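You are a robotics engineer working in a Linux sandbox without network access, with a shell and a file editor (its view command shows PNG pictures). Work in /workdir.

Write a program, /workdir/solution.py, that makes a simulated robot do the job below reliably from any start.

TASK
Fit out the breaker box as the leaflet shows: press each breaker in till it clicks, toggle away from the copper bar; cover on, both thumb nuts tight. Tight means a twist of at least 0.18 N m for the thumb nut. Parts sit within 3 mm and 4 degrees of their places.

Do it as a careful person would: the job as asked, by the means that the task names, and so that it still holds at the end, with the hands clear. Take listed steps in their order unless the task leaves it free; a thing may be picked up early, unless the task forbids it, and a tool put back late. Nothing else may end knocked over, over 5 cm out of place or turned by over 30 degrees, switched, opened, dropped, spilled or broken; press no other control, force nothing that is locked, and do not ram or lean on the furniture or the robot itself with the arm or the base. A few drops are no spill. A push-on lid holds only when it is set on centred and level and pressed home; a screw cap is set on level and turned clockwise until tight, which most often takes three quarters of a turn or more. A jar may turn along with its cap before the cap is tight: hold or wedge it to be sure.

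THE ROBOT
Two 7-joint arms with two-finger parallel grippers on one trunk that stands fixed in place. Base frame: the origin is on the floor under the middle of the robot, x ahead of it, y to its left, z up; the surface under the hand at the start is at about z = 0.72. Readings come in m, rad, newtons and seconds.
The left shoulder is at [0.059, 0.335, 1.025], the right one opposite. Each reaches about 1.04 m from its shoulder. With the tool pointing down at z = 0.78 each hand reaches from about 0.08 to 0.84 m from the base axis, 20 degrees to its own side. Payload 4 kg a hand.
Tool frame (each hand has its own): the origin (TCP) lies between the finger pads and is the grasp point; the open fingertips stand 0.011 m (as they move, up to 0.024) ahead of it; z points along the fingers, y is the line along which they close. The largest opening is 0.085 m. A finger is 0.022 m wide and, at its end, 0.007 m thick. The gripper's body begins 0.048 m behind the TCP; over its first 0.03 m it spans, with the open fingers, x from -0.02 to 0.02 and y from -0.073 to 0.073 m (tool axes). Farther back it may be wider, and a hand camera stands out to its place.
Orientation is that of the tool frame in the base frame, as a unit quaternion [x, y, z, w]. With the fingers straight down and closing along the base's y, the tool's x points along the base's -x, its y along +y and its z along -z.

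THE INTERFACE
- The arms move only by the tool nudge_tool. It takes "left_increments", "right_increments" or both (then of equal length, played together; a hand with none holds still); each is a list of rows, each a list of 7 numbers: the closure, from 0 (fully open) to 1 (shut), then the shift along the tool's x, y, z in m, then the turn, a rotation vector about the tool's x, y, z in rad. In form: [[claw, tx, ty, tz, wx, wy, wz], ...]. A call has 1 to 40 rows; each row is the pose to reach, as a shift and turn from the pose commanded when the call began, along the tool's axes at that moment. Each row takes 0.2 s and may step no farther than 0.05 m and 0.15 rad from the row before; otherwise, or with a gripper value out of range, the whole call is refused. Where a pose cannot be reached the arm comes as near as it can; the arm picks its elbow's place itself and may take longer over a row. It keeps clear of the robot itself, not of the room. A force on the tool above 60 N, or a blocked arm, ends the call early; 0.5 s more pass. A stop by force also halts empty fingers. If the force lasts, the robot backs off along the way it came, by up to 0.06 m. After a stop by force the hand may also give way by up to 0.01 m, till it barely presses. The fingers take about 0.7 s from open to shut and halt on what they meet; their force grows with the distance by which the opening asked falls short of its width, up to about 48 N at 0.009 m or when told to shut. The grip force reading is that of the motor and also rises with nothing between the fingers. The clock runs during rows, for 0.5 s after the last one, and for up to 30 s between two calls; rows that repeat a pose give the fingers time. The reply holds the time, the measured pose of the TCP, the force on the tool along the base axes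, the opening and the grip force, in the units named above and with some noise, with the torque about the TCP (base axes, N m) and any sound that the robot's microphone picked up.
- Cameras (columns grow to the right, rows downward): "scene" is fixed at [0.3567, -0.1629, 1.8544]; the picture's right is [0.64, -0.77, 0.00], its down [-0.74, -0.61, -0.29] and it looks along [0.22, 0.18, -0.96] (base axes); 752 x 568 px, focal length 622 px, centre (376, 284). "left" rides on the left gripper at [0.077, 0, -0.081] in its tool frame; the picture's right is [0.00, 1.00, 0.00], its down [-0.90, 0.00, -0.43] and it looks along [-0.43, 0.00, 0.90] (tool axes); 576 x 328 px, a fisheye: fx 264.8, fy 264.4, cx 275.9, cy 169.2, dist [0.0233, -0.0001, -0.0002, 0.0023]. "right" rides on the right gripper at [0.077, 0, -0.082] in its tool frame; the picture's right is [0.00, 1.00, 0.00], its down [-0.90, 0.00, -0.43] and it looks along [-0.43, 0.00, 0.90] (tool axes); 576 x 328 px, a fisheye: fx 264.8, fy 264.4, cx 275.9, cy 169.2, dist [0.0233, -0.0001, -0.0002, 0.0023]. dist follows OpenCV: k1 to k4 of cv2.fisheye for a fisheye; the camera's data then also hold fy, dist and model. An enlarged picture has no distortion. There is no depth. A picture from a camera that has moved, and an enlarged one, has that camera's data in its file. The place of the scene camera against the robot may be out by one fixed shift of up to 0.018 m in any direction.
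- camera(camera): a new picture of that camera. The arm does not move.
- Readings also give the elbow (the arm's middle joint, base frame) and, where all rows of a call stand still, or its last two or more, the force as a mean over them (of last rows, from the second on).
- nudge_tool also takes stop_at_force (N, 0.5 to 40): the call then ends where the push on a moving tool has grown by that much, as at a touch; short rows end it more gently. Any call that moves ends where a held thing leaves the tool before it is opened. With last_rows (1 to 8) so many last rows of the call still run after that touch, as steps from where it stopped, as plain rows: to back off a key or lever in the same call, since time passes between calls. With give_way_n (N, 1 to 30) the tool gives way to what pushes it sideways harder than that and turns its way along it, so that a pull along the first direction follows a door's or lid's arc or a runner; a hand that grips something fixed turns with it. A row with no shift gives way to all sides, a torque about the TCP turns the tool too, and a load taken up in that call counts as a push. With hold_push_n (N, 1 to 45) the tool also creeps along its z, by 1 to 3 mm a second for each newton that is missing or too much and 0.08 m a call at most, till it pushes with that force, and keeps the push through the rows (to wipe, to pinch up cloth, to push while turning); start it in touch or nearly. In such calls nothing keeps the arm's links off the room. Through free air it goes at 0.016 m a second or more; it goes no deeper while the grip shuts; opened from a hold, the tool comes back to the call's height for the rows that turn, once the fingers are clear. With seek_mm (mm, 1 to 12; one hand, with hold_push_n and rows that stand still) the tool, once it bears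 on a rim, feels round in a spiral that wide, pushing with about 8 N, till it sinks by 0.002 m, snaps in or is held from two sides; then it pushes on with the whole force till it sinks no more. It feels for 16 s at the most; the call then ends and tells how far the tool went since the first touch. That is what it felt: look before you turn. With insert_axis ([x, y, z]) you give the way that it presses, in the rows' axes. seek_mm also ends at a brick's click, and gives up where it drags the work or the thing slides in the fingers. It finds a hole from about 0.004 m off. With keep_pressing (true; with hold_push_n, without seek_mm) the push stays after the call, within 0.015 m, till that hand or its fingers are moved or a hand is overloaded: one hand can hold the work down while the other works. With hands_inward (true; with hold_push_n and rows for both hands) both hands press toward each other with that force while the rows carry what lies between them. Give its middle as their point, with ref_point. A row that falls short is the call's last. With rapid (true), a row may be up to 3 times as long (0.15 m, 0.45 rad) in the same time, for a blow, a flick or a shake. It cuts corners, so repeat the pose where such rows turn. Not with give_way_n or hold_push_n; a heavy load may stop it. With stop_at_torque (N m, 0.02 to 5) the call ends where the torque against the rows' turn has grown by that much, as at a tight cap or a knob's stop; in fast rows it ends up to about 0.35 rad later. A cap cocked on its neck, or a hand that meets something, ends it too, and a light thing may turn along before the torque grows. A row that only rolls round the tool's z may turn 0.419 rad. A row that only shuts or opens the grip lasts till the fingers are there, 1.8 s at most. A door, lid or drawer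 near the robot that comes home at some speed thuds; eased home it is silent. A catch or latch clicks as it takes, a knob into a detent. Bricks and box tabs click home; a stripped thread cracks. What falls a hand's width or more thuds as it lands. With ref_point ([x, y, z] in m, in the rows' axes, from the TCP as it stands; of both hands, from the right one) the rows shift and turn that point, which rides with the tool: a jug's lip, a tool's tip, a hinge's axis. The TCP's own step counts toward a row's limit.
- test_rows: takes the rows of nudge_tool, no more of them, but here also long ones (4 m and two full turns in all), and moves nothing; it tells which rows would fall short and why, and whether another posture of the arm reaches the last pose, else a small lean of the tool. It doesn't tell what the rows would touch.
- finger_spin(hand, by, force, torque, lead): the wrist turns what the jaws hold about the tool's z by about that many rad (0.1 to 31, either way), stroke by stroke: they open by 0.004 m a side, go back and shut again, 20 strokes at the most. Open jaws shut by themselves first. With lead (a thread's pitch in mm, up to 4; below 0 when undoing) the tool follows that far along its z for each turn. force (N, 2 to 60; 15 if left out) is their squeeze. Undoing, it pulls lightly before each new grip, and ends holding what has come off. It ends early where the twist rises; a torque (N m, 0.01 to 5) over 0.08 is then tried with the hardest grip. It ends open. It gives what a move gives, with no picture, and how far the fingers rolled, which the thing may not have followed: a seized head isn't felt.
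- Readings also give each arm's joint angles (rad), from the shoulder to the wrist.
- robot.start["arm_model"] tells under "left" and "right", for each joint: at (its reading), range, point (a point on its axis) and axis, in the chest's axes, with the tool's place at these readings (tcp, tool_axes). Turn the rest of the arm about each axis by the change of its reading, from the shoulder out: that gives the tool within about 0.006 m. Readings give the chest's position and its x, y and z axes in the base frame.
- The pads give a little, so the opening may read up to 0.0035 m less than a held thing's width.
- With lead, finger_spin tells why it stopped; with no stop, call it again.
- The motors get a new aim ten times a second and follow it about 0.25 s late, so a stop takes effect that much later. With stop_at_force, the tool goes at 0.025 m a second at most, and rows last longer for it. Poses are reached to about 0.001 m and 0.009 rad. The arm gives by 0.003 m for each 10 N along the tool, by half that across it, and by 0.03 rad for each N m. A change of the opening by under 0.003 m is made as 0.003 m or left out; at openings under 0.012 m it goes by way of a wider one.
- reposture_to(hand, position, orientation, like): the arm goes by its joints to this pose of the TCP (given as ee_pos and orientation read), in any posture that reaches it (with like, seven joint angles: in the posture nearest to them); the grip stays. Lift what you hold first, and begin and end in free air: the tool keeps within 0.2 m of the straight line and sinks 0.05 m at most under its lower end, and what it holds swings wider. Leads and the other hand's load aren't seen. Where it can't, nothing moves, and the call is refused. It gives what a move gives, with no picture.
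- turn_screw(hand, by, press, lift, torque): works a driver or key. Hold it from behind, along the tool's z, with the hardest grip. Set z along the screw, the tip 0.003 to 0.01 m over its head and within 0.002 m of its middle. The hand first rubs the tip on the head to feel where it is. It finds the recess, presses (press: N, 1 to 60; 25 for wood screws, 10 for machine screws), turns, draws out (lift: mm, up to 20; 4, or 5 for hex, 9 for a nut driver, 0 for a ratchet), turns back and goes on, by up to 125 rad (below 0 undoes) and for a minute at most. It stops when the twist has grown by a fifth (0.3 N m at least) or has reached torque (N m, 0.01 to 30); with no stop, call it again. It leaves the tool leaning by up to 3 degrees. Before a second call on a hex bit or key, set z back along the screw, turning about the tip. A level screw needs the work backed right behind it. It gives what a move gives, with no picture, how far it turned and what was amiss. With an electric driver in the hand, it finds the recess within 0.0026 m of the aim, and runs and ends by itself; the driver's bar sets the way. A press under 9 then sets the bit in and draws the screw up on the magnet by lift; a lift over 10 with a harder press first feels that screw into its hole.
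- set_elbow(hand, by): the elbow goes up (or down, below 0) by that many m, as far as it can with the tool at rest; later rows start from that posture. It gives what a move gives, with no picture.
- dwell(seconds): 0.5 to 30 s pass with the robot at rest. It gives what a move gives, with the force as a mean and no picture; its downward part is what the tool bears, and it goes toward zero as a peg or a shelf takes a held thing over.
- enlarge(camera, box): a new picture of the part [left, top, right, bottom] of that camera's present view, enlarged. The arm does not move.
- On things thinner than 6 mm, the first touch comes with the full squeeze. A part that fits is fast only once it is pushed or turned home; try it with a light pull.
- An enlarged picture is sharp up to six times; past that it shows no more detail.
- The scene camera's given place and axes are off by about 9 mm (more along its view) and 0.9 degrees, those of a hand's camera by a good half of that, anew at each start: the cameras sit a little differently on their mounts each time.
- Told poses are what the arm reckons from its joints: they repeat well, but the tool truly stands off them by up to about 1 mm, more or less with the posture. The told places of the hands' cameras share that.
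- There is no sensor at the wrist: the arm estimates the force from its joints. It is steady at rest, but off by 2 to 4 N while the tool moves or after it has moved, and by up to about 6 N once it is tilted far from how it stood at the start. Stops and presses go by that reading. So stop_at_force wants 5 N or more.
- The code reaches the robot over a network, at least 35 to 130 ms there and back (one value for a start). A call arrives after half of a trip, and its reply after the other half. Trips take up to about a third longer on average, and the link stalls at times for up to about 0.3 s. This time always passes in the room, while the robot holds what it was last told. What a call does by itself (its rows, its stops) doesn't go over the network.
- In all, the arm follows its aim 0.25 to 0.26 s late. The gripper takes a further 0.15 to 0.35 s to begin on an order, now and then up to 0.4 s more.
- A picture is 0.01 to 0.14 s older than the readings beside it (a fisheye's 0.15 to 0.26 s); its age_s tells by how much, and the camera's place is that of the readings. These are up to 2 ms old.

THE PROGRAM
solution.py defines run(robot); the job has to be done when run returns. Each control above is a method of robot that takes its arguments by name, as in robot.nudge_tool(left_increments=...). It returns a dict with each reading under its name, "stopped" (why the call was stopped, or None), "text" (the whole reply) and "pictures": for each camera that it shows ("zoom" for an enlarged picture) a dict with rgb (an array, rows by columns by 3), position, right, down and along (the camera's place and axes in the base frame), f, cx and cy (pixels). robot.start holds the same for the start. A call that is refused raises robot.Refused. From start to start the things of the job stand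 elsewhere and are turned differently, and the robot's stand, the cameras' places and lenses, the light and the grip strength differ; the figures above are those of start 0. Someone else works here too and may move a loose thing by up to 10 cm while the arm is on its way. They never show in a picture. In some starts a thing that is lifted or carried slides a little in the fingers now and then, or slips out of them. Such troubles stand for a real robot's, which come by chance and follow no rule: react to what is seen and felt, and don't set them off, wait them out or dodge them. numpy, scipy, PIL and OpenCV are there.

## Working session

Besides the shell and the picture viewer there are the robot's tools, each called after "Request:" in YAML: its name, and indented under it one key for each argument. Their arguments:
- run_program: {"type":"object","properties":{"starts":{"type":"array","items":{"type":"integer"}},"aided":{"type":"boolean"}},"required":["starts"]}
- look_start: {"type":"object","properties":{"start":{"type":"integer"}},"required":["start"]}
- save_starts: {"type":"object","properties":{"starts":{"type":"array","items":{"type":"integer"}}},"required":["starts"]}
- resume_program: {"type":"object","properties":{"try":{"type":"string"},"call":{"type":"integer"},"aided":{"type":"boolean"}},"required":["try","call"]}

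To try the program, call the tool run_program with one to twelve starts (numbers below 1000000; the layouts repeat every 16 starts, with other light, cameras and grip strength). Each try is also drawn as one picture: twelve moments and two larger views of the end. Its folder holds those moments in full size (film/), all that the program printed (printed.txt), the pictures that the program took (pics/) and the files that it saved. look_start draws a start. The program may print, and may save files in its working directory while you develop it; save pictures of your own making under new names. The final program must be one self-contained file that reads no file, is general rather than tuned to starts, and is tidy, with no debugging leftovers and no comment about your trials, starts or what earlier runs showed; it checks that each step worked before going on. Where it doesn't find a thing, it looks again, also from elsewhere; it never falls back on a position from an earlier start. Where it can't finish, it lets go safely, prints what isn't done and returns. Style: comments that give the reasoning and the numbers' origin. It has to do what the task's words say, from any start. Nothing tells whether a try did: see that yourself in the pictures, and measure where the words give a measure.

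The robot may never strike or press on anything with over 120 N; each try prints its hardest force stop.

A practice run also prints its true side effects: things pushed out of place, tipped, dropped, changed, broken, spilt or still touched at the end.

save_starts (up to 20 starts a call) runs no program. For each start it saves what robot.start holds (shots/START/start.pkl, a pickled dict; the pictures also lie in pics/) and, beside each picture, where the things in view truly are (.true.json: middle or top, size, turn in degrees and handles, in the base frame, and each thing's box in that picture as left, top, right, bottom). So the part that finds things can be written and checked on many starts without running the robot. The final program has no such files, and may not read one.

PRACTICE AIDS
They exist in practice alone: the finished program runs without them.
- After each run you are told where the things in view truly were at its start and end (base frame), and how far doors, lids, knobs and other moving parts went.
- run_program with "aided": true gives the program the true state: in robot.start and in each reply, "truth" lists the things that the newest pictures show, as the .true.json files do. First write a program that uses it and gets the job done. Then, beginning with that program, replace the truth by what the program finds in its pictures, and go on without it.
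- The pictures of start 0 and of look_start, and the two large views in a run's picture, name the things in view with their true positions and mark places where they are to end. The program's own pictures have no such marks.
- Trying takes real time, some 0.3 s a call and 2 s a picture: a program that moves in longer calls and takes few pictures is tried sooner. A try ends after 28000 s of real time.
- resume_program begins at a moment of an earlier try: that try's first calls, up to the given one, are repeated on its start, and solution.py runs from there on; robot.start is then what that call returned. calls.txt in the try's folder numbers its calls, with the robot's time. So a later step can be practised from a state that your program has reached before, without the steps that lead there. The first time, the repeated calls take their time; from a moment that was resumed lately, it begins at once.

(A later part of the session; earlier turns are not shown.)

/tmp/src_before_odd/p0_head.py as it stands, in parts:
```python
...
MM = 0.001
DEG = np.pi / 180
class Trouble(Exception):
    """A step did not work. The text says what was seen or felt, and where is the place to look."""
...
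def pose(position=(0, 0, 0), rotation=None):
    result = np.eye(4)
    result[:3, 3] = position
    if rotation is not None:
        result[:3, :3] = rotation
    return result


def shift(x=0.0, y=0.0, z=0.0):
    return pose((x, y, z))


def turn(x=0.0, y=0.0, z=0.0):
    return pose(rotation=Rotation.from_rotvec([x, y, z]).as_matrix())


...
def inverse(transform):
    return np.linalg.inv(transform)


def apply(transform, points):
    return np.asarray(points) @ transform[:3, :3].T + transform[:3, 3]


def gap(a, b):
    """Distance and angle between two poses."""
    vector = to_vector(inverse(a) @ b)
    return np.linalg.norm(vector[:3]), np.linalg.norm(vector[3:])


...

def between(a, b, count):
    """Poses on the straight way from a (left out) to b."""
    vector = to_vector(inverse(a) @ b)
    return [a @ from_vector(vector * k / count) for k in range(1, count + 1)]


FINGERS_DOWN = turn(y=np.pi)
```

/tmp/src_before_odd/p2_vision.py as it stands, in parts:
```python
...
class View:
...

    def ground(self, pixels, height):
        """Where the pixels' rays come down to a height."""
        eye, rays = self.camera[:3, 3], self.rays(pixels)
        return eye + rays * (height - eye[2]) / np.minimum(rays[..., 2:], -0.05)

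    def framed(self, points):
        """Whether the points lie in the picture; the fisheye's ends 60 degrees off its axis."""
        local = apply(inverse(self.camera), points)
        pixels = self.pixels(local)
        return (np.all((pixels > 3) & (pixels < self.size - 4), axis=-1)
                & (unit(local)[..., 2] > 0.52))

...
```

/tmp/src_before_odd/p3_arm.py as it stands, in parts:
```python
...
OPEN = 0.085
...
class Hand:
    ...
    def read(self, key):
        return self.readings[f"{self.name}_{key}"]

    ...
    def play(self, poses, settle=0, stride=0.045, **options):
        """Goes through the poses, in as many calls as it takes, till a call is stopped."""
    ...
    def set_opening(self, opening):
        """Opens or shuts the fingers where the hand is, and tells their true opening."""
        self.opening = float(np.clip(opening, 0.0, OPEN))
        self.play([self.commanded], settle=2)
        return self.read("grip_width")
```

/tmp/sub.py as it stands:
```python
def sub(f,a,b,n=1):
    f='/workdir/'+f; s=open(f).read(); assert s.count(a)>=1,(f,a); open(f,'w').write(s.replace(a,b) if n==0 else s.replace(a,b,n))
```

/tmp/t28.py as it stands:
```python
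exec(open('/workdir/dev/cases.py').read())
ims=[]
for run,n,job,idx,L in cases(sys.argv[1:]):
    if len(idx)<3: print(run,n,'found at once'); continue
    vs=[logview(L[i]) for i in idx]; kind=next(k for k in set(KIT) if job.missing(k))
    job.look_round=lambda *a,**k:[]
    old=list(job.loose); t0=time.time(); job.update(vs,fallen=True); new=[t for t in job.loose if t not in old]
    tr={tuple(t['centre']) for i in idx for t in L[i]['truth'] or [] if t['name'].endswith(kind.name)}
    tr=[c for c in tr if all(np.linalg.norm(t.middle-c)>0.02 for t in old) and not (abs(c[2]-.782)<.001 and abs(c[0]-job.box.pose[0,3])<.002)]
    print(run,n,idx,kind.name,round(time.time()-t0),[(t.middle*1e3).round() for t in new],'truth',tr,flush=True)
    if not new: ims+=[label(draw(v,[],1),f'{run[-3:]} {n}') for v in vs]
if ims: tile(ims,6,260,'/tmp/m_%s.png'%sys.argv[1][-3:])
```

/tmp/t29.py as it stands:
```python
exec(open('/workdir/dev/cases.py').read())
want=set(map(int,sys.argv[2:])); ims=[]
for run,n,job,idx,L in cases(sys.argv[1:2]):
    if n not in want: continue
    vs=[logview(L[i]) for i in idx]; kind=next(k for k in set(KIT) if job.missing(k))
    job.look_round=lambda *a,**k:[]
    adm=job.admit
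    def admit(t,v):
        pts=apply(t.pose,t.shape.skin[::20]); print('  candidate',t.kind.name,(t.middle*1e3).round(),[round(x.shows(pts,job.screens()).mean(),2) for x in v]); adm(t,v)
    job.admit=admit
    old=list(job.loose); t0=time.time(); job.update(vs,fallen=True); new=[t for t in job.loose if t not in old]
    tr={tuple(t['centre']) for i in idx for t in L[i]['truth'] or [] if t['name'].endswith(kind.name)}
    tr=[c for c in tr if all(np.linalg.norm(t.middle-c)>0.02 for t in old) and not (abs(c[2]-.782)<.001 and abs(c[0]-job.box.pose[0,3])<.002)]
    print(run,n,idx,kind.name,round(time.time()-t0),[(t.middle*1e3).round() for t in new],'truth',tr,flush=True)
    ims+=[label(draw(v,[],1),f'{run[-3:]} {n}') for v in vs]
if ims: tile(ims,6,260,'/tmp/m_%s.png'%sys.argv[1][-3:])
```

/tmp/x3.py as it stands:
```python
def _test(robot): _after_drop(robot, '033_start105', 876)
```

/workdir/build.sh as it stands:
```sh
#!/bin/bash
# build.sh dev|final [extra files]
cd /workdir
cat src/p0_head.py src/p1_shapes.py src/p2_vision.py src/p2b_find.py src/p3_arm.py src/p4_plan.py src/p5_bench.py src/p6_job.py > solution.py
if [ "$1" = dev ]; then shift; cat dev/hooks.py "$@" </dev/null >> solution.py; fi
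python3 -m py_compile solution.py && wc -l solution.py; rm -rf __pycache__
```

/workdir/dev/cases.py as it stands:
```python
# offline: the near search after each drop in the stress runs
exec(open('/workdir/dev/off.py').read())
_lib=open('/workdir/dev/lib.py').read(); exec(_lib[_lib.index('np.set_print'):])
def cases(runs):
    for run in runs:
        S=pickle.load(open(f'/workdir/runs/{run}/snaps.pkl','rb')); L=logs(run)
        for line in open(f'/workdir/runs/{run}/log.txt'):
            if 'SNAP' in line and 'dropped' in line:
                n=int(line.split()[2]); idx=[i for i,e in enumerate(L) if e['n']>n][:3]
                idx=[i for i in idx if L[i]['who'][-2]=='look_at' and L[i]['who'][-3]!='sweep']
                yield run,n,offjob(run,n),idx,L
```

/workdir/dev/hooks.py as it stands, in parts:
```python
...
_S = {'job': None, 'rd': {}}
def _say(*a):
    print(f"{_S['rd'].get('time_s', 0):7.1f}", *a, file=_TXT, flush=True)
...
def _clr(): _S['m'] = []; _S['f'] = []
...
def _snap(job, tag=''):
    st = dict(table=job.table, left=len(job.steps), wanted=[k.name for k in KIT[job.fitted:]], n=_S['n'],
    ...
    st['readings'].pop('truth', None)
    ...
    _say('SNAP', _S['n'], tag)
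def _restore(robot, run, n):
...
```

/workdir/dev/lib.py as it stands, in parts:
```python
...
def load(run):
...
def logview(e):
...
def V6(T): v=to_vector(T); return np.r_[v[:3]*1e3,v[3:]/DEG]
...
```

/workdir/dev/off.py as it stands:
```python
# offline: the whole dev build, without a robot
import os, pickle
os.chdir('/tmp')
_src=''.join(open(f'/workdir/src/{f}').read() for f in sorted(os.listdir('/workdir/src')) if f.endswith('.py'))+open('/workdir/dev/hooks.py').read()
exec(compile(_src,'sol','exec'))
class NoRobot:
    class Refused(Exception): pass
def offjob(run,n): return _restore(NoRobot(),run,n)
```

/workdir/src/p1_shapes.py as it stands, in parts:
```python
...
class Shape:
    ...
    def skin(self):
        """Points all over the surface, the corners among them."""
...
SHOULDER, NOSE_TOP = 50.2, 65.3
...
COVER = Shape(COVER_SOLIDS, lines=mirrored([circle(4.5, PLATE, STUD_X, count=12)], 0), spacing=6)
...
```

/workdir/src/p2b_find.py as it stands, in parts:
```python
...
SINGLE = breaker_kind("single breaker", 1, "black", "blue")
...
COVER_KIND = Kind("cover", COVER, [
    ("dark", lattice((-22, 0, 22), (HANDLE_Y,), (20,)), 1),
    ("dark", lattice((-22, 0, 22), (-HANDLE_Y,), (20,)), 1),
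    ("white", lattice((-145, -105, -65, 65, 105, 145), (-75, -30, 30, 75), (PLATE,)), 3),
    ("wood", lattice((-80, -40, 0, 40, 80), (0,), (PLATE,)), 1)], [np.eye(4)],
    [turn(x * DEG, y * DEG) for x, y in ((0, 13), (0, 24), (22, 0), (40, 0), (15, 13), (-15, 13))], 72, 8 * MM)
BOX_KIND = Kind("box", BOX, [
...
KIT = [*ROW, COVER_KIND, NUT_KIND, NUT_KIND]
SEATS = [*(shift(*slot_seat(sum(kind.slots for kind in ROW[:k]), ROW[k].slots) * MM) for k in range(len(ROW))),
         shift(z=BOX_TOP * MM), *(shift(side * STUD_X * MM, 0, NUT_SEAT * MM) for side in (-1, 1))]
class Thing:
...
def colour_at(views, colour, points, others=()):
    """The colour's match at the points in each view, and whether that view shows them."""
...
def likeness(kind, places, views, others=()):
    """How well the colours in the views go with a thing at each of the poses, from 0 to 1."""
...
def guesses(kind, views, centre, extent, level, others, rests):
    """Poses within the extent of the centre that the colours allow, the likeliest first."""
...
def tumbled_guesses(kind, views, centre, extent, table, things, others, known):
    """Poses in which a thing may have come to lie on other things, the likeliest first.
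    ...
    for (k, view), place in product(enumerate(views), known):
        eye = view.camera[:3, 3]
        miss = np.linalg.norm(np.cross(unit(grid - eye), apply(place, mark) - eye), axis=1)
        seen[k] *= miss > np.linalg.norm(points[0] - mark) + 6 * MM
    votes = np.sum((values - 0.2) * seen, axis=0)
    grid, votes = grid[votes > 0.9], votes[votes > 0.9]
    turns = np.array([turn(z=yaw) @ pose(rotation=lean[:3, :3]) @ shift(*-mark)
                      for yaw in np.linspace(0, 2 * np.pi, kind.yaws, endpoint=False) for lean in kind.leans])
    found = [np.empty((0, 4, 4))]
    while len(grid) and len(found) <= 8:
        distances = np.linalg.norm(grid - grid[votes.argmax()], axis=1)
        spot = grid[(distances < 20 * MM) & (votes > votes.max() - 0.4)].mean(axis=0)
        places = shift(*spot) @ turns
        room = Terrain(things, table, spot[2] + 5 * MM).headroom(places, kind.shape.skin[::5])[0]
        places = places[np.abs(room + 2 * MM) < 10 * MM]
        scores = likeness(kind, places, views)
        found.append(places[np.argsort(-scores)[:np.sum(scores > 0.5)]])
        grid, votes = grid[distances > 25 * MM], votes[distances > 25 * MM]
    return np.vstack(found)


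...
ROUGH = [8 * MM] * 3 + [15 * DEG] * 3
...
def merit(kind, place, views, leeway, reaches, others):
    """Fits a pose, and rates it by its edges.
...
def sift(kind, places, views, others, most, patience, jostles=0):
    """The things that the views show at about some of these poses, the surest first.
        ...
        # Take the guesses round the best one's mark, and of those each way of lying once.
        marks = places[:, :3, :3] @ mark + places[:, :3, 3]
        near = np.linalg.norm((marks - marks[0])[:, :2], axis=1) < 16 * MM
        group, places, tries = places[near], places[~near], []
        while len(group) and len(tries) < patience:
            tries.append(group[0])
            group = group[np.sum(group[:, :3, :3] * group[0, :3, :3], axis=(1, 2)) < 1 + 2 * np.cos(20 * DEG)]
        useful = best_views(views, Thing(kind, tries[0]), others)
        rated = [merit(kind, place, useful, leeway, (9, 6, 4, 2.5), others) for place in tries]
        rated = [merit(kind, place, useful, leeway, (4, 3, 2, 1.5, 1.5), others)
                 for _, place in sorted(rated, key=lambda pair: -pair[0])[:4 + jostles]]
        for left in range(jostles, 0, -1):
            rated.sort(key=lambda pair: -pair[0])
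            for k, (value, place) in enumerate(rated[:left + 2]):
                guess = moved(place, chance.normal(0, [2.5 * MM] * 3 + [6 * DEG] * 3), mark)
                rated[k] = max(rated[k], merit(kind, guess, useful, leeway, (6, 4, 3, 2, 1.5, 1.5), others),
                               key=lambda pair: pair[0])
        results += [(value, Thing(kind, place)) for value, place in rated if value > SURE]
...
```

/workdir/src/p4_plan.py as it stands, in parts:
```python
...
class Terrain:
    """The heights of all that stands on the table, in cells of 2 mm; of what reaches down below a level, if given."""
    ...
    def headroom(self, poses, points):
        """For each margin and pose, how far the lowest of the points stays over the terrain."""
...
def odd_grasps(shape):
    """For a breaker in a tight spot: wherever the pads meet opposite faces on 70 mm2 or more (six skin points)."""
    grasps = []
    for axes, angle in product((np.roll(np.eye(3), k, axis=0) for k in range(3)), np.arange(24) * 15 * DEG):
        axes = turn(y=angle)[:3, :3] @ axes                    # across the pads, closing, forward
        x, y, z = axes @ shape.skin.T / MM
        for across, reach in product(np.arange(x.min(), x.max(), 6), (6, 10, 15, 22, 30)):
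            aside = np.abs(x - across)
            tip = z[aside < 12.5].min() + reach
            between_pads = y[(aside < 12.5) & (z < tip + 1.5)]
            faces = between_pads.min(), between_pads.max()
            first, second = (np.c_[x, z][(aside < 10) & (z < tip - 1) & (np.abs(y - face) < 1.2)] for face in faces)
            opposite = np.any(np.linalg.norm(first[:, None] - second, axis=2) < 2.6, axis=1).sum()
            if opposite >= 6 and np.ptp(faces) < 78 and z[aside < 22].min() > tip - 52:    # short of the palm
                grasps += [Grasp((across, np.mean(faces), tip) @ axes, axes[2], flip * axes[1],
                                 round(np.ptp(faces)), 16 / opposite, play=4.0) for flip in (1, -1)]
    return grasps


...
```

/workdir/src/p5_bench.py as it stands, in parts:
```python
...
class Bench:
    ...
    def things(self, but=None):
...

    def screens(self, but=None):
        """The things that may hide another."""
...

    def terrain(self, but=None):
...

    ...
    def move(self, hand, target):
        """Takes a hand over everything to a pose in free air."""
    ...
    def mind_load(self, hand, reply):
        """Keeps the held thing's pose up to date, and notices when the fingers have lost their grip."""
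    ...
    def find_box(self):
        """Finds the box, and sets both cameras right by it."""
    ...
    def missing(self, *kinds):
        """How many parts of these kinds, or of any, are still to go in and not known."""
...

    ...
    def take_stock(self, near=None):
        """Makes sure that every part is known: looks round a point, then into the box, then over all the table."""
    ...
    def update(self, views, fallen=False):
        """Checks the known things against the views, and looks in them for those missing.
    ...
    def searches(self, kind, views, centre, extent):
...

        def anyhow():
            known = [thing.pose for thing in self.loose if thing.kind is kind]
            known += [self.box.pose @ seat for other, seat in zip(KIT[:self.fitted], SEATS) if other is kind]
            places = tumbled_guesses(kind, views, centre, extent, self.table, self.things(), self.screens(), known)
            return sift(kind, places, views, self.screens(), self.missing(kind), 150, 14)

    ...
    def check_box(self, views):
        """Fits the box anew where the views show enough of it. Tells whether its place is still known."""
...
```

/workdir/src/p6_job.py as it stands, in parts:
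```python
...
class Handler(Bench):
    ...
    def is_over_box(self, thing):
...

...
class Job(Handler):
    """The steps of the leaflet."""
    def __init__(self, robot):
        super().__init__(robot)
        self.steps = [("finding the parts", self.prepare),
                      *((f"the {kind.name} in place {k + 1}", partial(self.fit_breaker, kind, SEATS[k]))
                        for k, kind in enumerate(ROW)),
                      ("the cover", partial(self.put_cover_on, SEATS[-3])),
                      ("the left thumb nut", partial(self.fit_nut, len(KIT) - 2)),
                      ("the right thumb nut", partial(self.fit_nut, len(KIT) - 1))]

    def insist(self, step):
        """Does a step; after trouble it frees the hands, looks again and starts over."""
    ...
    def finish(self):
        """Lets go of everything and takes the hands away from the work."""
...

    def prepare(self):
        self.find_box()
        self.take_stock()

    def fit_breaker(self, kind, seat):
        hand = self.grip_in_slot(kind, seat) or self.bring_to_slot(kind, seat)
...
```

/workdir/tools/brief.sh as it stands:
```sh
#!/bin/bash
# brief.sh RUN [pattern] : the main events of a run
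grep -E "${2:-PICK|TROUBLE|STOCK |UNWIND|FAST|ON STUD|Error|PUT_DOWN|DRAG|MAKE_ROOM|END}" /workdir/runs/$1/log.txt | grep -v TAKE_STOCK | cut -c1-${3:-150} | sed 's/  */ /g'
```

```bash
cd /workdir && cat > /tmp/e3.py <<'EOF'
exec(open('/tmp/sub.py').read())
sub('src/p2b_find.py','''    found = [np.empty((0, 4, 4))]
    while len(grid) and''','''    found, skin, middle = [np.empty((0, 4, 4))], kind.shape.skin[::5], kind.shape.middle
    core = middle + (skin - middle) * np.maximum(1 - 20 * MM / np.ptp(kind.shape.bounds, axis=0), 0)
    while len(grid) and''')
sub('src/p2b_find.py','''        places = shift(*spot) @ turns
        room = Terrain(things, table, spot[2] + 5 * MM).headroom(places, kind.shape.skin[::5])[0]
        places = places[np.abs(room + 2 * MM) < 10 * MM]
''','''        places, terrain = shift(*spot) @ turns, Terrain(things, table, spot[2] + 5 * MM)
        places = places[terrain.headroom(places, core)[0] > -2 * MM]
        places = places[terrain.headroom(places, skin)[0] < 8 * MM]
''')
EOF
python3 /tmp/e3.py; export OMP_NUM_THREADS=1 OPENBLAS_NUM_THREADS=1; time ( (python3 /tmp/t28.py 033_start100; python3 /tmp/t28.py 033_start105) > /tmp/o0 2>&1 & python3 /tmp/t28.py 033_start110 > /tmp/o1 2>&1; wait); cat /tmp/o0 /tmp/o1 | grep -v "at once" | sed 's/array//g' | cut -c1-190
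```

```text
033_start100 78 [22, 23, 24] double breaker 28 [([602., -40., 778.])] truth [(0.602, -0.04, 0.779)]
033_start100 350 [121, 122, 123] ground-fault breaker 22 [([539., 103., 829.])] truth [(0.539, 0.103, 0.829)]
033_start100 412 [134, 135, 136] single breaker 21 [([585.,  40., 790.])] truth [(0.585, 0.04, 0.79)]
033_start100 471 [147, 148, 149] single breaker 2 [([233.,  79., 732.])] truth [(0.233, 0.079, 0.732)]
033_start100 752 [253, 254, 255] ground-fault breaker 16 [([595., -46., 774.])] truth [(0.597, -0.044, 0.773)]
033_start105 78 [25, 26, 27] double breaker 5 [] truth [(0.612, 0.095, 0.785)]
033_start105 539 [173, 174, 175] ground-fault breaker 13 [([584.,  96., 768.])] truth [(0.583, 0.096, 0.768)]
033_start105 611 [189, 190, 191] single breaker 17 [([540., 156., 829.])] truth [(0.54, 0.156, 0.829)]
033_start105 683 [205, 206, 207] single breaker 2 [] truth [(0.276, 0.486, 0.012)]
033_start105 876 [267, 268, 269] ground-fault breaker 16 [([595.,  41., 763.])] truth [(0.595, 0.041, 0.764)]
033_start110 372 [131, 132, 133] ground-fault breaker 15 [([576., -27., 767.])] truth [(0.575, -0.027, 0.767)]
033_start110 447 [147, 148, 149] single breaker 23 [([574., -65., 767.])] truth [(0.574, -0.065, 0.768)]
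033_start110 554 [171, 172, 173] single breaker 25 [([ 592., -105.,  782.])] truth [(0.591, -0.104, 0.782)]
033_start110 687 [200, 201, 202] ground-fault breaker 16 [([534.,   5., 791.])] truth [(0.533, 0.005, 0.792)]
033_start110 1049 [346, 347, 348] single breaker 16 [] truth [(0.596, -0.084, 0.783)]
033_start110 1110 [359, 360, 361] single breaker 17 [([ 591., -114.,  790.])] truth [(0.59, -0.113, 0.79)]
033_start110 1154 [370, 371, 372] cover 15 [] truth [(0.455, 0.002, 0.776)]
033_start110 1209 [386, 387, 388] thumb nut 6 [([596., 109., 815.])] truth [(0.596, 0.109, 0.815)]
033_start110 1268 [400, 401, 402] thumb nut 8 [([ 523., -101.,  809.])] truth [(0.596, 0.109, 0.809), (0.522, -0.101, 0.809)]
real	2m31.091s
user	4m56.866s
sys	0m1.315s
```

```bash
cd /workdir && cat > /tmp/t32.py <<'EOF'
exec(open('/workdir/dev/cases.py').read())
for run,n,job,idx,L in cases(['033_start110']):
    vs=[logview(L[i]) for i in idx]
    if n==1049:
        kind=SINGLE; job.check_box(vs); T=job.box.pose@SEATS[job.fitted]@shift(z=0.002); O=job.screens()
        known=[t.pose for t in job.loose if t.kind is kind]+[job.box.pose@s for o,s in zip(KIT[:job.fitted],SEATS) if o is kind]
        P=tumbled_guesses(kind,vs,(0.6,0),(.3,.3),job.table,job.things(),O,known)
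        g=np.array([gap(T,p) for p in P]); o=np.argsort(g[:,1])[:4]; print(len(P),o,(g[o]*[1e3,57.3]).round())
        for j in o: 
            a=merit(kind,P[j],vs,ROUGH,(9,6,4,2.5),O); b=merit(kind,a[1],vs,ROUGH,(4,3,2,1.5,1.5),O); print(round(a[0],2),round(b[0],2),V6(inverse(T)@b[1]))
        _clr(); r=sift(kind,P,vs,O,1,150,14); print(len(r),sorted(_S['m'])[-4:])
    if n==1154:
        kind=COVER_KIND; job.check_box(vs); O=job.screens()
        for h,w in ((12,kind.leans),(0,kind.leans)):
            P=guesses(kind,vs,(0.5,0),(.2,.2),job.table+h*MM,O,w); _clr(); r=sift(kind,P,vs,O,1,36); print(h,len(P),[(t.middle*1e3).round() for t in r],sorted(_S['m'])[-4:])
        best=max((merit(kind,shift(.455,.002,.776)@turn(y=-a*DEG)@turn(z=-np.pi/2+b*DEG)@shift(*-COVER.middle),vs,ROUGH,(9,6,4,2.5,1.5),O) for a in range(15,60,5) for b in (-8,-4,0,4,8)),key=lambda p:p[0])
        print(best[0],V6(inverse(job.box.pose)@best[1]),likeness(kind,best[1][None],vs,O))
        for c,p,w in kind.paints: v,s=colour_at(vs,c,apply(best[1],p),O); print(c,v.sum(1),s.sum(1))
EOF
python3 /tmp/t32.py
```

```text
985 [409 427 539 423] [[ 4.  0.]
 [ 5. 15.]
 [26. 22.]
 [28. 22.]]
0.7 0.74 [ 0.04  0.4  -0.43  0.18  0.26 -0.27]
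0.59 0.74 [ 0.04  0.4  -0.43  0.18  0.26 -0.27]
0.39 0.41 [ 3.36 20.73  0.84 17.68 -4.6  -0.54]
0.36 0.37 [  0.22 -24.11   1.36 -19.59  -1.34   2.46]
1 [0.69, 0.74, 0.74, 0.74]
12 3967 [] [0.31, 0.32, 0.34, 0.36]
0 4249 [array([456.,   2., 776.]), array([456.,   2., 776.])] [0.88, 0.89, 0.89, 0.89]
0.8883077178555173 [ -21.73 -133.09   33.     32.31   -0.02    0.03] [0.95]
dark [2.82 1.72 3.  ] [3. 3. 3.]
dark [3. 3. 3.] [3. 3. 3.]
white [22. 21. 24.] [22. 21. 24.]
wood [5.   5.   3.28] [5. 5. 5.]
```

```bash
cd /workdir && cat > /tmp/e4.py <<'EOF'
exec(open('/tmp/sub.py').read())
sub('src/p2b_find.py','''        rated = [merit(kind, place, useful, leeway, (9, 6, 4, 2.5), others) for place in tries]
''','''        coarse = (22, 14) * (kind is COVER_KIND) + (9, 6, 4, 2.5)      # a few degrees are much at its ends
        rated = [merit(kind, place, useful, leeway, coarse, others) for place in tries]
''')
sub('src/p2b_find.py','((0, 13), (0, 24), (22, 0), (40, 0), (15, 13), (-15, 13))','((0, 13), (0, 24), (22, 0), (33, 0), (45, 0), (15, 13), (-15, 13))')
s=open('src/p5_bench.py').read()
a=s.index('        def anyhow():'); b=s.index('    def admit(')
s=s[:a]+'''        def in_slot():
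            places = [self.box.pose @ SEATS[self.fitted] @ shift(z=height * MM) for height in (2, 7)]
            return sift(kind, np.array(places), views, self.screens(), 1, 2) if KIT[self.fitted] is kind else []

        def anyhow():
            known = [thing.pose for thing in self.loose if thing.kind is kind]
            known += [self.box.pose @ seat for other, seat in zip(KIT[:self.fitted], SEATS) if other is kind]
            places = tumbled_guesses(kind, views, centre, extent, self.table, self.things(), self.screens(), known)
            return sift(kind, places, views, self.screens(), self.missing(kind), 250, 14)

        if kind is COVER_KIND:             # too flat to lie any way; it may lie on the box or lean on it
            return [partial(at, 20, kind.rests), in_slot, partial(at, 95, kind.rests),
                    partial(at, 6, kind.leans), partial(at, 75, kind.leans)]
        return [partial(at, 7, kind.rests), in_slot, anyhow]

'''+s[b:]
s=s.replace('''            places = [self.box.pose @ SEATS[self.fitted] @ shift(z=height * MM) for height in (2, 7)]
            return sift(kind, np.array(places), views, self.screens(), 1, 2) if KIT[self.fitted] is kind else []
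''','''            place = self.box.pose @ SEATS[self.fitted] @ shift(z=3 * MM)
            return sift(kind, place[None], views, self.screens(), 1, 1) if KIT[self.fitted] is kind else []
''').replace('def in_slot()','def at_seat()').replace('in_slot,','at_seat,')
open('src/p5_bench.py','w').write(s)
EOF
python3 /tmp/e4.py; export OMP_NUM_THREADS=1 OPENBLAS_NUM_THREADS=1; time (python3 /tmp/t29.py 033_start110 1049 1110 > /tmp/o0 2>&1 & python3 /tmp/t29.py 033_start110 1154 > /tmp/o1 2>&1; wait); cat /tmp/o0 /tmp/o1 | sed 's/np.float64//g'; grep SNAP runs/034_start48/log.txt | tail -7;  grep SNAP runs/034_start49/log.txt | tail -7
```

```text
  candidate single breaker [596. -84. 783.] [(1.0), (0.45), (0.99)]
033_start110 1049 [346, 347, 348] single breaker 10 [array([596., -84., 783.])] truth [(0.596, -0.084, 0.783)]
  candidate single breaker [ 591. -114.  790.] [(1.0), (0.65), (0.9)]
033_start110 1110 [359, 360, 361] single breaker 27 [array([ 591., -114.,  790.])] truth [(0.59, -0.113, 0.79)]
  candidate cover [456.   2. 776.] [(0.98), (0.95), (1.0)]
033_start110 1154 [370, 371, 372] cover 15 [array([456.,   2., 776.])] truth [(0.455, 0.002, 0.776)]
  795.7 SNAP 377 fetched
  810.1 SNAP 385 the cover
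  830.2 SNAP 399 fetched
  837.7 SNAP 404 the left thumb nut
  862.3 SNAP 415 fetched
 1098.3 SNAP 446 the right thumb nut
 1127.3 SNAP 458 fetched
  751.6 SNAP 373 fetched
  768.3 SNAP 382 the cover
  789.3 SNAP 396 fetched
  796.7 SNAP 401 the left thumb nut
  868.5 SNAP 430 fetched
 1106.2 SNAP 463 the right thumb nut
 1174.0 SNAP 492 fetched
real	0m40.911s
user	0m56.724s
sys	0m1.074s
```

```bash
cd /workdir && cat > dev/drops2.py <<'EOF'
# stress test: the held part is let go at a random point of a real carry, so many times per kind
_move0 = Job.move
def _move1(self, hand, target):
    left = _S.get('drops', {}); thing = hand.load
    if thing and left.get(thing.kind, 0) > 0 and gap(hand.commanded, target)[0] > 0.08 and self.is_over_box(Thing(thing.kind, target @ hand.hold)):
        way = self.way(hand, target)
        if way is not None:
            left[thing.kind] -= 1; rng = _S['rng']; k = int(len(way) * rng.uniform(_S.get('from', 0.3), 1))
            hand.play([way[0]]); r = hand.play(list(way[1:max(k, 1) + 1]), settle=1, stride=0.035); self.mind_load(hand, r)
            where = thing.middle; _say('DROP', thing.kind.name, 'in box', apply(inverse(self.box.pose), where) * 1e3)
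            hand.set_opening(OPEN); hand.load = None; _snap(self, 'dropped')
            raise Trouble(f'dropped on purpose {left[thing.kind]}', where)
    _move0(self, hand, target)
Job.move = _move1
def _stress(robot, run, n, drops, steps, seed=0, start=0.3):
    _S.update(drops=drops, rng=np.random.default_rng(seed), limit=n + 900); _S['from'] = start
    job = _restore(robot, run, n)
    for _ in range(steps):
        if job.steps and job.insist(job.steps[0][1]): job.steps.pop(0)
    job.finish(); print('left', len(job.steps))
EOF
sed -n '385p' runs/034_start48/calls.txt; echo "def _test(robot): _stress(robot, '034_start48', 385, {COVER_KIND: 7}, 1)" > /tmp/x3.py; ./build.sh dev dev/drops2.py /tmp/x3.py
```

```text
385 810.1 s nudge_tool
2284 solution.py
```

Request:
resume_program:
  try: "034_start48"
  call: 385
  aided: true

```text
start 48: the program ran to its end; ended at 1045 s after 70 calls; force stops 0; side effects: none; picture: runs/037_start48/film.png
truly, at the start (base frame, m): breaker cover middle [0.595, -0.41, 0.753], turned -90.0 degrees; double breaker middle [0.626, 0.138, 0.757], turned -20.0 degrees; ground-fault breaker middle [0.463, 0.212, 0.741], turned -180.0 degrees; single breaker middle [0.745, 0.368, 0.744], turned 79.0 degrees; single breaker middle [0.477, 0.316, 0.744], turned -180.0 degrees; ground-fault breaker middle [0.771, 0.129, 0.744], turned 164.0 degrees; single breaker middle [0.628, 0.386, 0.741], turned 90.0 degrees; single breaker middle [0.821, 0.196, 0.74], turned 0.0 degrees; thumb nut middle [0.729, -0.378, 0.74], turned -161.0 degrees; thumb nut middle [0.745, -0.248, 0.74], turned 116.0 degrees; breaker box middle [0.595, -0.07, 0.771], turned -90.0 degrees; breaker box kit board middle [0.64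, -0.11, 0.73], turned -90.0 degrees
truly, at the end (base frame, m): breaker cover middle [0.596, -0.069, 0.811], turned -90.0 degrees; double breaker middle [0.595, 0.007, 0.782], turned -90.0 degrees; ground-fault breaker middle [0.595, -0.031, 0.782], turned -90.0 degrees; single breaker middle [0.596, -0.133, 0.782], turned -90.0 degrees; single breaker middle [0.596, -0.057, 0.782], turned -90.0 degrees; ground-fault breaker middle [0.596, -0.108, 0.782], turned -90.0 degrees; single breaker middle [0.596, -0.082, 0.782], turned -90.0 degrees; single breaker middle [0.596, -0.158, 0.782], turned -90.0 degrees; thumb nut middle [0.729, -0.378, 0.74], turned -161.0 degrees; thumb nut middle [0.745, -0.248, 0.74], turned 116.0 degrees
Trouble: dropped on purpose 6.
Trouble: dropped on purpose 5.
left 2
```

```bash
cd /workdir; tools/brief.sh 037_start48 "PICK|TROUBLE|STOCK |DROP|Error|PUT_DOWN|SET_ASIDE|DRAG|MAKE_ROOM|END|hold |confirm cover|lower" 230 | head -50
```

```text
 813.3 PICK right cover [ 596.8 -410.1 753.8] tilt 0 width 12 final True fwd [ 0. 0. -1.] tooltilt 0
 817.1 confirm cover True 0.85 2 [0.85, 0.84] [-0.7 -0.5 0.3 0. -0. -0. ]
 826.3 #396 pic 2 r check_hold g
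 826.3 hold True 0.81 0.81 1 [-0.9 0. -0.1 -0.1 -0.1 -0. ]
 829.9 DROP cover in box [ 85.7 0.2 125.6]
 832.1 TROUBLE in fetch ('dropped on purpose 6',) [ 596.7 -154.9 858. ]
 874.2 STOCK [('thu', [731, -379, 740], 0)] missing ['thumb nut', 'cover']
 881.1 confirm cover True 0.88 2 [0.88, 0.25] [-0. 0. -0. -0. -0. -0.]
 917.0 STOCK {'fallen': True} [('thu', [731, -379, 740], 0), ('cov', [596, -163, 819], 7), ('thu', [747, -248, 741], 0)] missing []
 922.5 PICK right cover [ 595.6 -162.6 819.2] tilt 7 width 12 final True fwd [ 0. 0. -1.] tooltilt 7
 929.2 confirm cover True 0.83 2 [0.83, 0.35] [-0.1 -0.1 0.6 -0.1 -0. -0.1]
 938.8 #425 pic 12 r check_hold g
 938.8 hold True 0.83 0.83 1 [-0.9 0.1 -0.6 -0. -0.2 -0.1]
 941.0 DROP cover in box [ 47.4 0.9 125.6]
 943.0 TROUBLE in fetch ('dropped on purpose 5',) [ 597.1 -115.7 857.9]
 949.7 STOCK [('thu', [730, -378, 740], 0), ('thu', [747, -248, 741], 0)] missing ['cover']
 984.7 confirm cover True 0.83 2 [0.83, 0.31] [-0.1 0. -0.1 -0. 0. -0. ]
 984.7 STOCK {'fallen': True} [('thu', [730, -378, 741], 0), ('thu', [747, -248, 741], 0), ('cov', [597, -116, 822], 6)] missing []
 1017.5 PICK right cover [ 596.8 -115.6 822.3] tilt 6 width 12 final True fwd [ 0. 0. -1.] tooltilt 6
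 1021.0 confirm cover True 0.9 2 [0.9, 0.37] [-0.2 0.2 0.6 0.1 -0. -0.1]
 1030.3 #445 pic 18 r check_hold g
 1030.3 hold True 0.87 0.87 1 [-0.3 0. 1. -0.1 -0. 0. ]
 1031.8 hold True 1.0 1.0 1 [-0.3 -0.1 0.8 -0.2 0.1 -0.1]
 1033.4 lower -> -0.2 in box [-0.1 -0.5 81.4 -0. -0. 0.2]
 1035.1 lower -> 2.6 in box [ 0.2 0.4 66.7 0.5 -0. 0.2]
 1038.3 confirm cover True 0.96 2 [0.96, 0.95] [-0.6 -0.1 -0.2 -0.5 0. -0.2]
 1045.1 END cpu 694.084049896
```

```bash
cd /workdir && cat > dev/drops3.py <<'EOF'
# stress test: once fetched, the part is taken to given offsets from its seat and let go
_fetch0 = Job.fetch
def _fetch1(self, kind, seat, lift):
    hand = _fetch0(self, kind, seat, lift); todo = _S['drops'].get(len(self.steps))
    if not todo: return hand
    x, y, z, yaw = todo.pop(0)
    try: self.move(hand, self.box.pose @ shift(x * MM, y * MM, z * MM) @ inverse(self.box.pose) @ hand.commanded @ turn(z=yaw * DEG))
    except Trouble: pass
    where = hand.load.middle if hand.load else None
    _say('DROP', kind.name, x, y, z, yaw, round(time.process_time()))
    hand.set_opening(OPEN); hand.load = None; _snap(self, 'dropped')
    raise Trouble(f'dropped on purpose {x} {y}', where)
Job.fetch = _fetch1
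def _stress(robot, run, n, drops, steps):
    _S.update(drops=drops, limit=n + 900)
    job = _restore(robot, run, n)
    for _ in range(steps):
        if job.steps and job.insist(job.steps[0][1]): job.steps.pop(0)
    job.finish(); print('left', len(job.steps))
EOF
echo "def _test(robot): _stress(robot, '034_start48', 385, {3: [(12, 3, 8, 0), (165, 0, 15, 0), (215, 5, 15, 3), (275, 0, 0, 0)], 2: [(60, 25, 20, 0), (110, -30, 20, 30), (0, 0, 0, 0), (190, 5, 25, 0), (10, 50, 10, 0)]}, 2)" > /tmp/x3.py; ./build.sh dev dev/drops3.py /tmp/x3.py
```

```text
2283 solution.py
```

Request:
resume_program:
  try: "034_start48"
  call: 385
  aided: true

```text
start 48: the program ran to its end; ended at 1645 s after 258 calls; force stops 0; side effects: none; picture: runs/038_start48/film.png
truly, at the start (base frame, m): breaker cover middle [0.595, -0.41, 0.753], turned -90.0 degrees; double breaker middle [0.626, 0.138, 0.757], turned -20.0 degrees; ground-fault breaker middle [0.463, 0.212, 0.741], turned -180.0 degrees; single breaker middle [0.745, 0.368, 0.744], turned 79.0 degrees; single breaker middle [0.477, 0.316, 0.744], turned -180.0 degrees; ground-fault breaker middle [0.771, 0.129, 0.744], turned 164.0 degrees; single breaker middle [0.628, 0.386, 0.741], turned 90.0 degrees; single breaker middle [0.821, 0.196, 0.74], turned 0.0 degrees; thumb nut middle [0.729, -0.378, 0.74], turned -161.0 degrees; thumb nut middle [0.745, -0.248, 0.74], turned 116.0 degrees; breaker box middle [0.595, -0.07, 0.771], turned -90.0 degrees; breaker box kit board middle [0.64, -0.11, 0.73], turned -90.0 degrees
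truly, at the end (base frame, m): breaker cover middle [0.595, -0.07, 0.811], turned -90.0 degrees; double breaker middle [0.595, 0.007, 0.782], turned -90.0 degrees; ground-fault breaker middle [0.595, -0.031, 0.782], turned -90.0 degrees; single breaker middle [0.595, -0.133, 0.782], turned -90.0 degrees; single breaker middle [0.595, -0.056, 0.782], turned -90.0 degrees; ground-fault breaker middle [0.595, -0.107, 0.782], turned -90.0 degrees; single breaker middle [0.595, -0.082, 0.782], turned -90.0 degrees; single breaker middle [0.595, -0.158, 0.782], turned -90.0 degrees; thumb nut middle [0.595, 0.06, 0.809], turned 41.0 degrees; thumb nut middle [0.799, -0.056, 0.745], turned 136.0 degrees
Trouble: dropped on purpose 12 3.
Trouble: dropped on purpose 165 0.
Trouble: dropped on purpose 215 5.
Trouble: dropped on purpose 275 0.
Trouble: dropped on purpose 60 25.
Trouble: the grip on the thumb nut is 0 mm wide.
Trouble: dropped on purpose 110 -30.
Trouble: dropped on purpose 0 0.
left 1
```

```bash
cd /workdir; tools/brief.sh 038_start48 "PICK|TROUBLE|STOCK |DROP|Error|PUT_DOWN|SET_ASIDE|DRAG|MAKE_ROOM|END|STUD|FAST" 210 | grep -v "on purpose"| head -70
```

```text
 813.1 PICK right cover [ 596.8 -410.1 753.8] tilt 0 width 12 final True fwd [ 0. 0. -1.] tooltilt 0
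 832.0 DROP cover 12 3 8 0 2
 877.2 STOCK [('thu', [729, -378, 741], 0)] missing ['thumb nut', 'cover']
 882.8 STOCK {'fallen': True} [('thu', [729, -377, 741], 0), ('cov', [603, -81, 827], 8)] missing ['thumb nut']
 936.8 STOCK {'fallen': True} [('thu', [729, -377, 741], 0), ('cov', [604, -81, 828], 8), ('thu', [746, -247, 740], 0)] missing []
 942.8 PICK right cover [603.7 -81.2 827.8] tilt 8 width 12 final True fwd [ 0. 0. -1.] tooltilt 8
 966.3 DROP cover 165 0 15 0 316
 975.8 STOCK [('thu', [730, -377, 741], 0), ('thu', [747, -248, 740], 0), ('cov', [599, -264, 797], 20)] missing []
 1007.8 PICK right cover [ 599.2 -263.8 796.9] tilt 20 width 12 final True fwd [ 0. 0. -1.] tooltilt 20
 1026.0 DROP cover 215 5 15 3 413
 1035.3 STOCK [('thu', [731, -378, 740], 0), ('thu', [747, -247, 740], 0), ('cov', [603, -284, 794], 19)] missing []
 1067.3 PICK right cover [ 603. -284.3 793.9] tilt 19 width 12 final True fwd [ 0. 0. -1.] tooltilt 19
 1086.3 DROP cover 275 0 0 0 490
 1096.5 STOCK [('thu', [730, -378, 740], 0), ('thu', [747, -248, 741], 0), ('cov', [600, -346, 784], 15)] missing []
 1104.4 PICK right cover [ 599.6 -346.2 783.7] tilt 15 width 12 final True fwd [ 0. 0. -1.] tooltilt 15
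 1129.5 PICK right thumb nut [ 730.3 -377.8 740.2] tilt 0 width 26 final True fwd [ 0. 0. -1.] tooltilt 0
 1164.4 DROP thumb nut 60 25 20 0 506
 1173.3 STOCK [('thu', [747, -248, 741], 0)] missing ['thumb nut']
 1192.9 STOCK {'fallen': True} [('thu', [747, -248, 741], 0), ('thu', [660, 1, 810], 180)] missing []
 1192.9 PICK left thumb nut [659.7 0.9 809.8] tilt 180 width 26 final False fwd [-0.7 0. 0.7] tooltilt 45
 1223.2 TROUBLE in grip ('the grip on the thumb nut is 0 mm wide',) [658.4 1.9 809.2]
 1233.6 STOCK [('thu', [745, -245, 740], 0), ('thu', [658, -12, 809], 180)] missing []
 1233.6 PICK left thumb nut [658.3 -11.9 809. ] tilt 180 width 26 final False fwd [-0.8 0. 0.6] tooltilt 55
 1254.7 SET_ASIDE 529.1
 1264.8 PICK right thumb nut [ 745.5 -245.3 740.3] tilt 0 width 26 final True fwd [ 0. 0. -1.] tooltilt 0
 1298.0 DROP thumb nut 110 -30 20 30 535
 1316.2 STOCK [('thu', [386, 68, 734], 90)] missing ['thumb nut']
 1320.9 STOCK {'fallen': True} [('thu', [387, 68, 734], 90), ('thu', [801, -56, 747], 90)] missing []
 1320.9 PICK left thumb nut [387.5 67.8 734.4] tilt 90 width 26 final False fwd [-0.6 -0. -0.8] tooltilt 55
 1341.5 PICK left thumb nut [388. 69. 734.] tilt 90 width 26 final False fwd [-0.6 -0. -0.8] tooltilt 55
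 1357.0 SET_ASIDE 552.6
 1369.4 PICK left thumb nut [386.3 10. 728.8] tilt 0 width 26 final True fwd [ 0. 0. -1.] tooltilt 0
 1397.8 DROP thumb nut 0 0 0 0 559
 1408.6 STOCK [('thu', [800, -56, 746], 90)] missing ['thumb nut']
 1416.3 STOCK {'fallen': True} [('thu', [800, -56, 746], 90), ('thu', [596, 60, 815], 0)] missing []
 1424.5 ON STUD [0.42, 0.98, 0.98] [ 1.5 -0.1 6.6 -0. -0. 0. ]
 1639.5 ON STUD [0.99, 0.99, 0.99] [ 1. 0.8 -0.2 0. 0. 0. ]
 1645.2 END cpu 566.514743124
```

```bash
cd /workdir && cat > /tmp/e5.py <<'EOF'
exec(open('/tmp/sub.py').read())
sub('src/p6_job.py','''[("finding the parts", self.prepare),
''','''[("finding the box", self.find_box), ("finding the parts", self.take_stock),
''')
sub('src/p6_job.py','''    def prepare(self):
        self.find_box()
        self.take_stock()

''','')
sub('src/p4_plan.py','''    """For a breaker in a tight spot: wherever the pads meet opposite faces on 70 mm2 or more (six skin points)."""
    grasps = []
''','''    """For a breaker in a tight spot: wherever the pads meet opposite faces of its case on 70 mm2 (six points)."""
    grasps, case = [], shape.skin[:, 2] < (NOSE_TOP + 0.5) * MM
''')
sub('src/p4_plan.py','''            first, second = (np.c_[x, z][(aside < 10) & (z < tip - 1) & (np.abs(y - face) < 1.2)] for face in faces)
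''','''            covered = case & (aside < 10) & (z < tip - 1)
            first, second = (np.c_[x, z][covered & (np.abs(y - face) < 1.2)] for face in faces)
''')
s=open('src/p2_vision.py').read(); a=s.index('    def ground('); b=s.index('    def framed('); open('src/p2_vision.py','w').write(s[:a]+s[b:])
s=open('src/p0_head.py').read(); a=s.index('def between('); b=s.index('FINGERS_DOWN ='); open('src/p0_head.py','w').write(s[:a]+s[b:])
EOF
python3 /tmp/e5.py; grep -n "\.ground(\|between(" src/*.py dev/hooks.py; export OMP_NUM_THREADS=1 OPENBLAS_NUM_THREADS=1; python3 /tmp/r4.py 0 > /tmp/o0 & python3 /tmp/r4.py 1 > /tmp/o1; wait; cat /tmp/o0 /tmp/o1 | sed -n '1p;3p;7p'; ./build.sh dev; rm -rf runs/02[0-9]*/pics runs/03[0-2]*/pics
```

```text
[5138, 4002, 4246] 1.2684862613677979
 [  0.8   0.7   0.4   1.5   inf   0.5   0.5   0.4   0.9   0.7   0.4   0.9   1.5   0.3   0.9   1.2   0.6   0.3   0.7   1.1   2. ]
 [  0.8   3.3   0.4   2.9   0.3   0.9   inf   0.8   inf   3.7   0.4   0.8   0.4   0.2   0.3   0.6   1.    0.3   0.5   1.    0.6]
2249 solution.py
```

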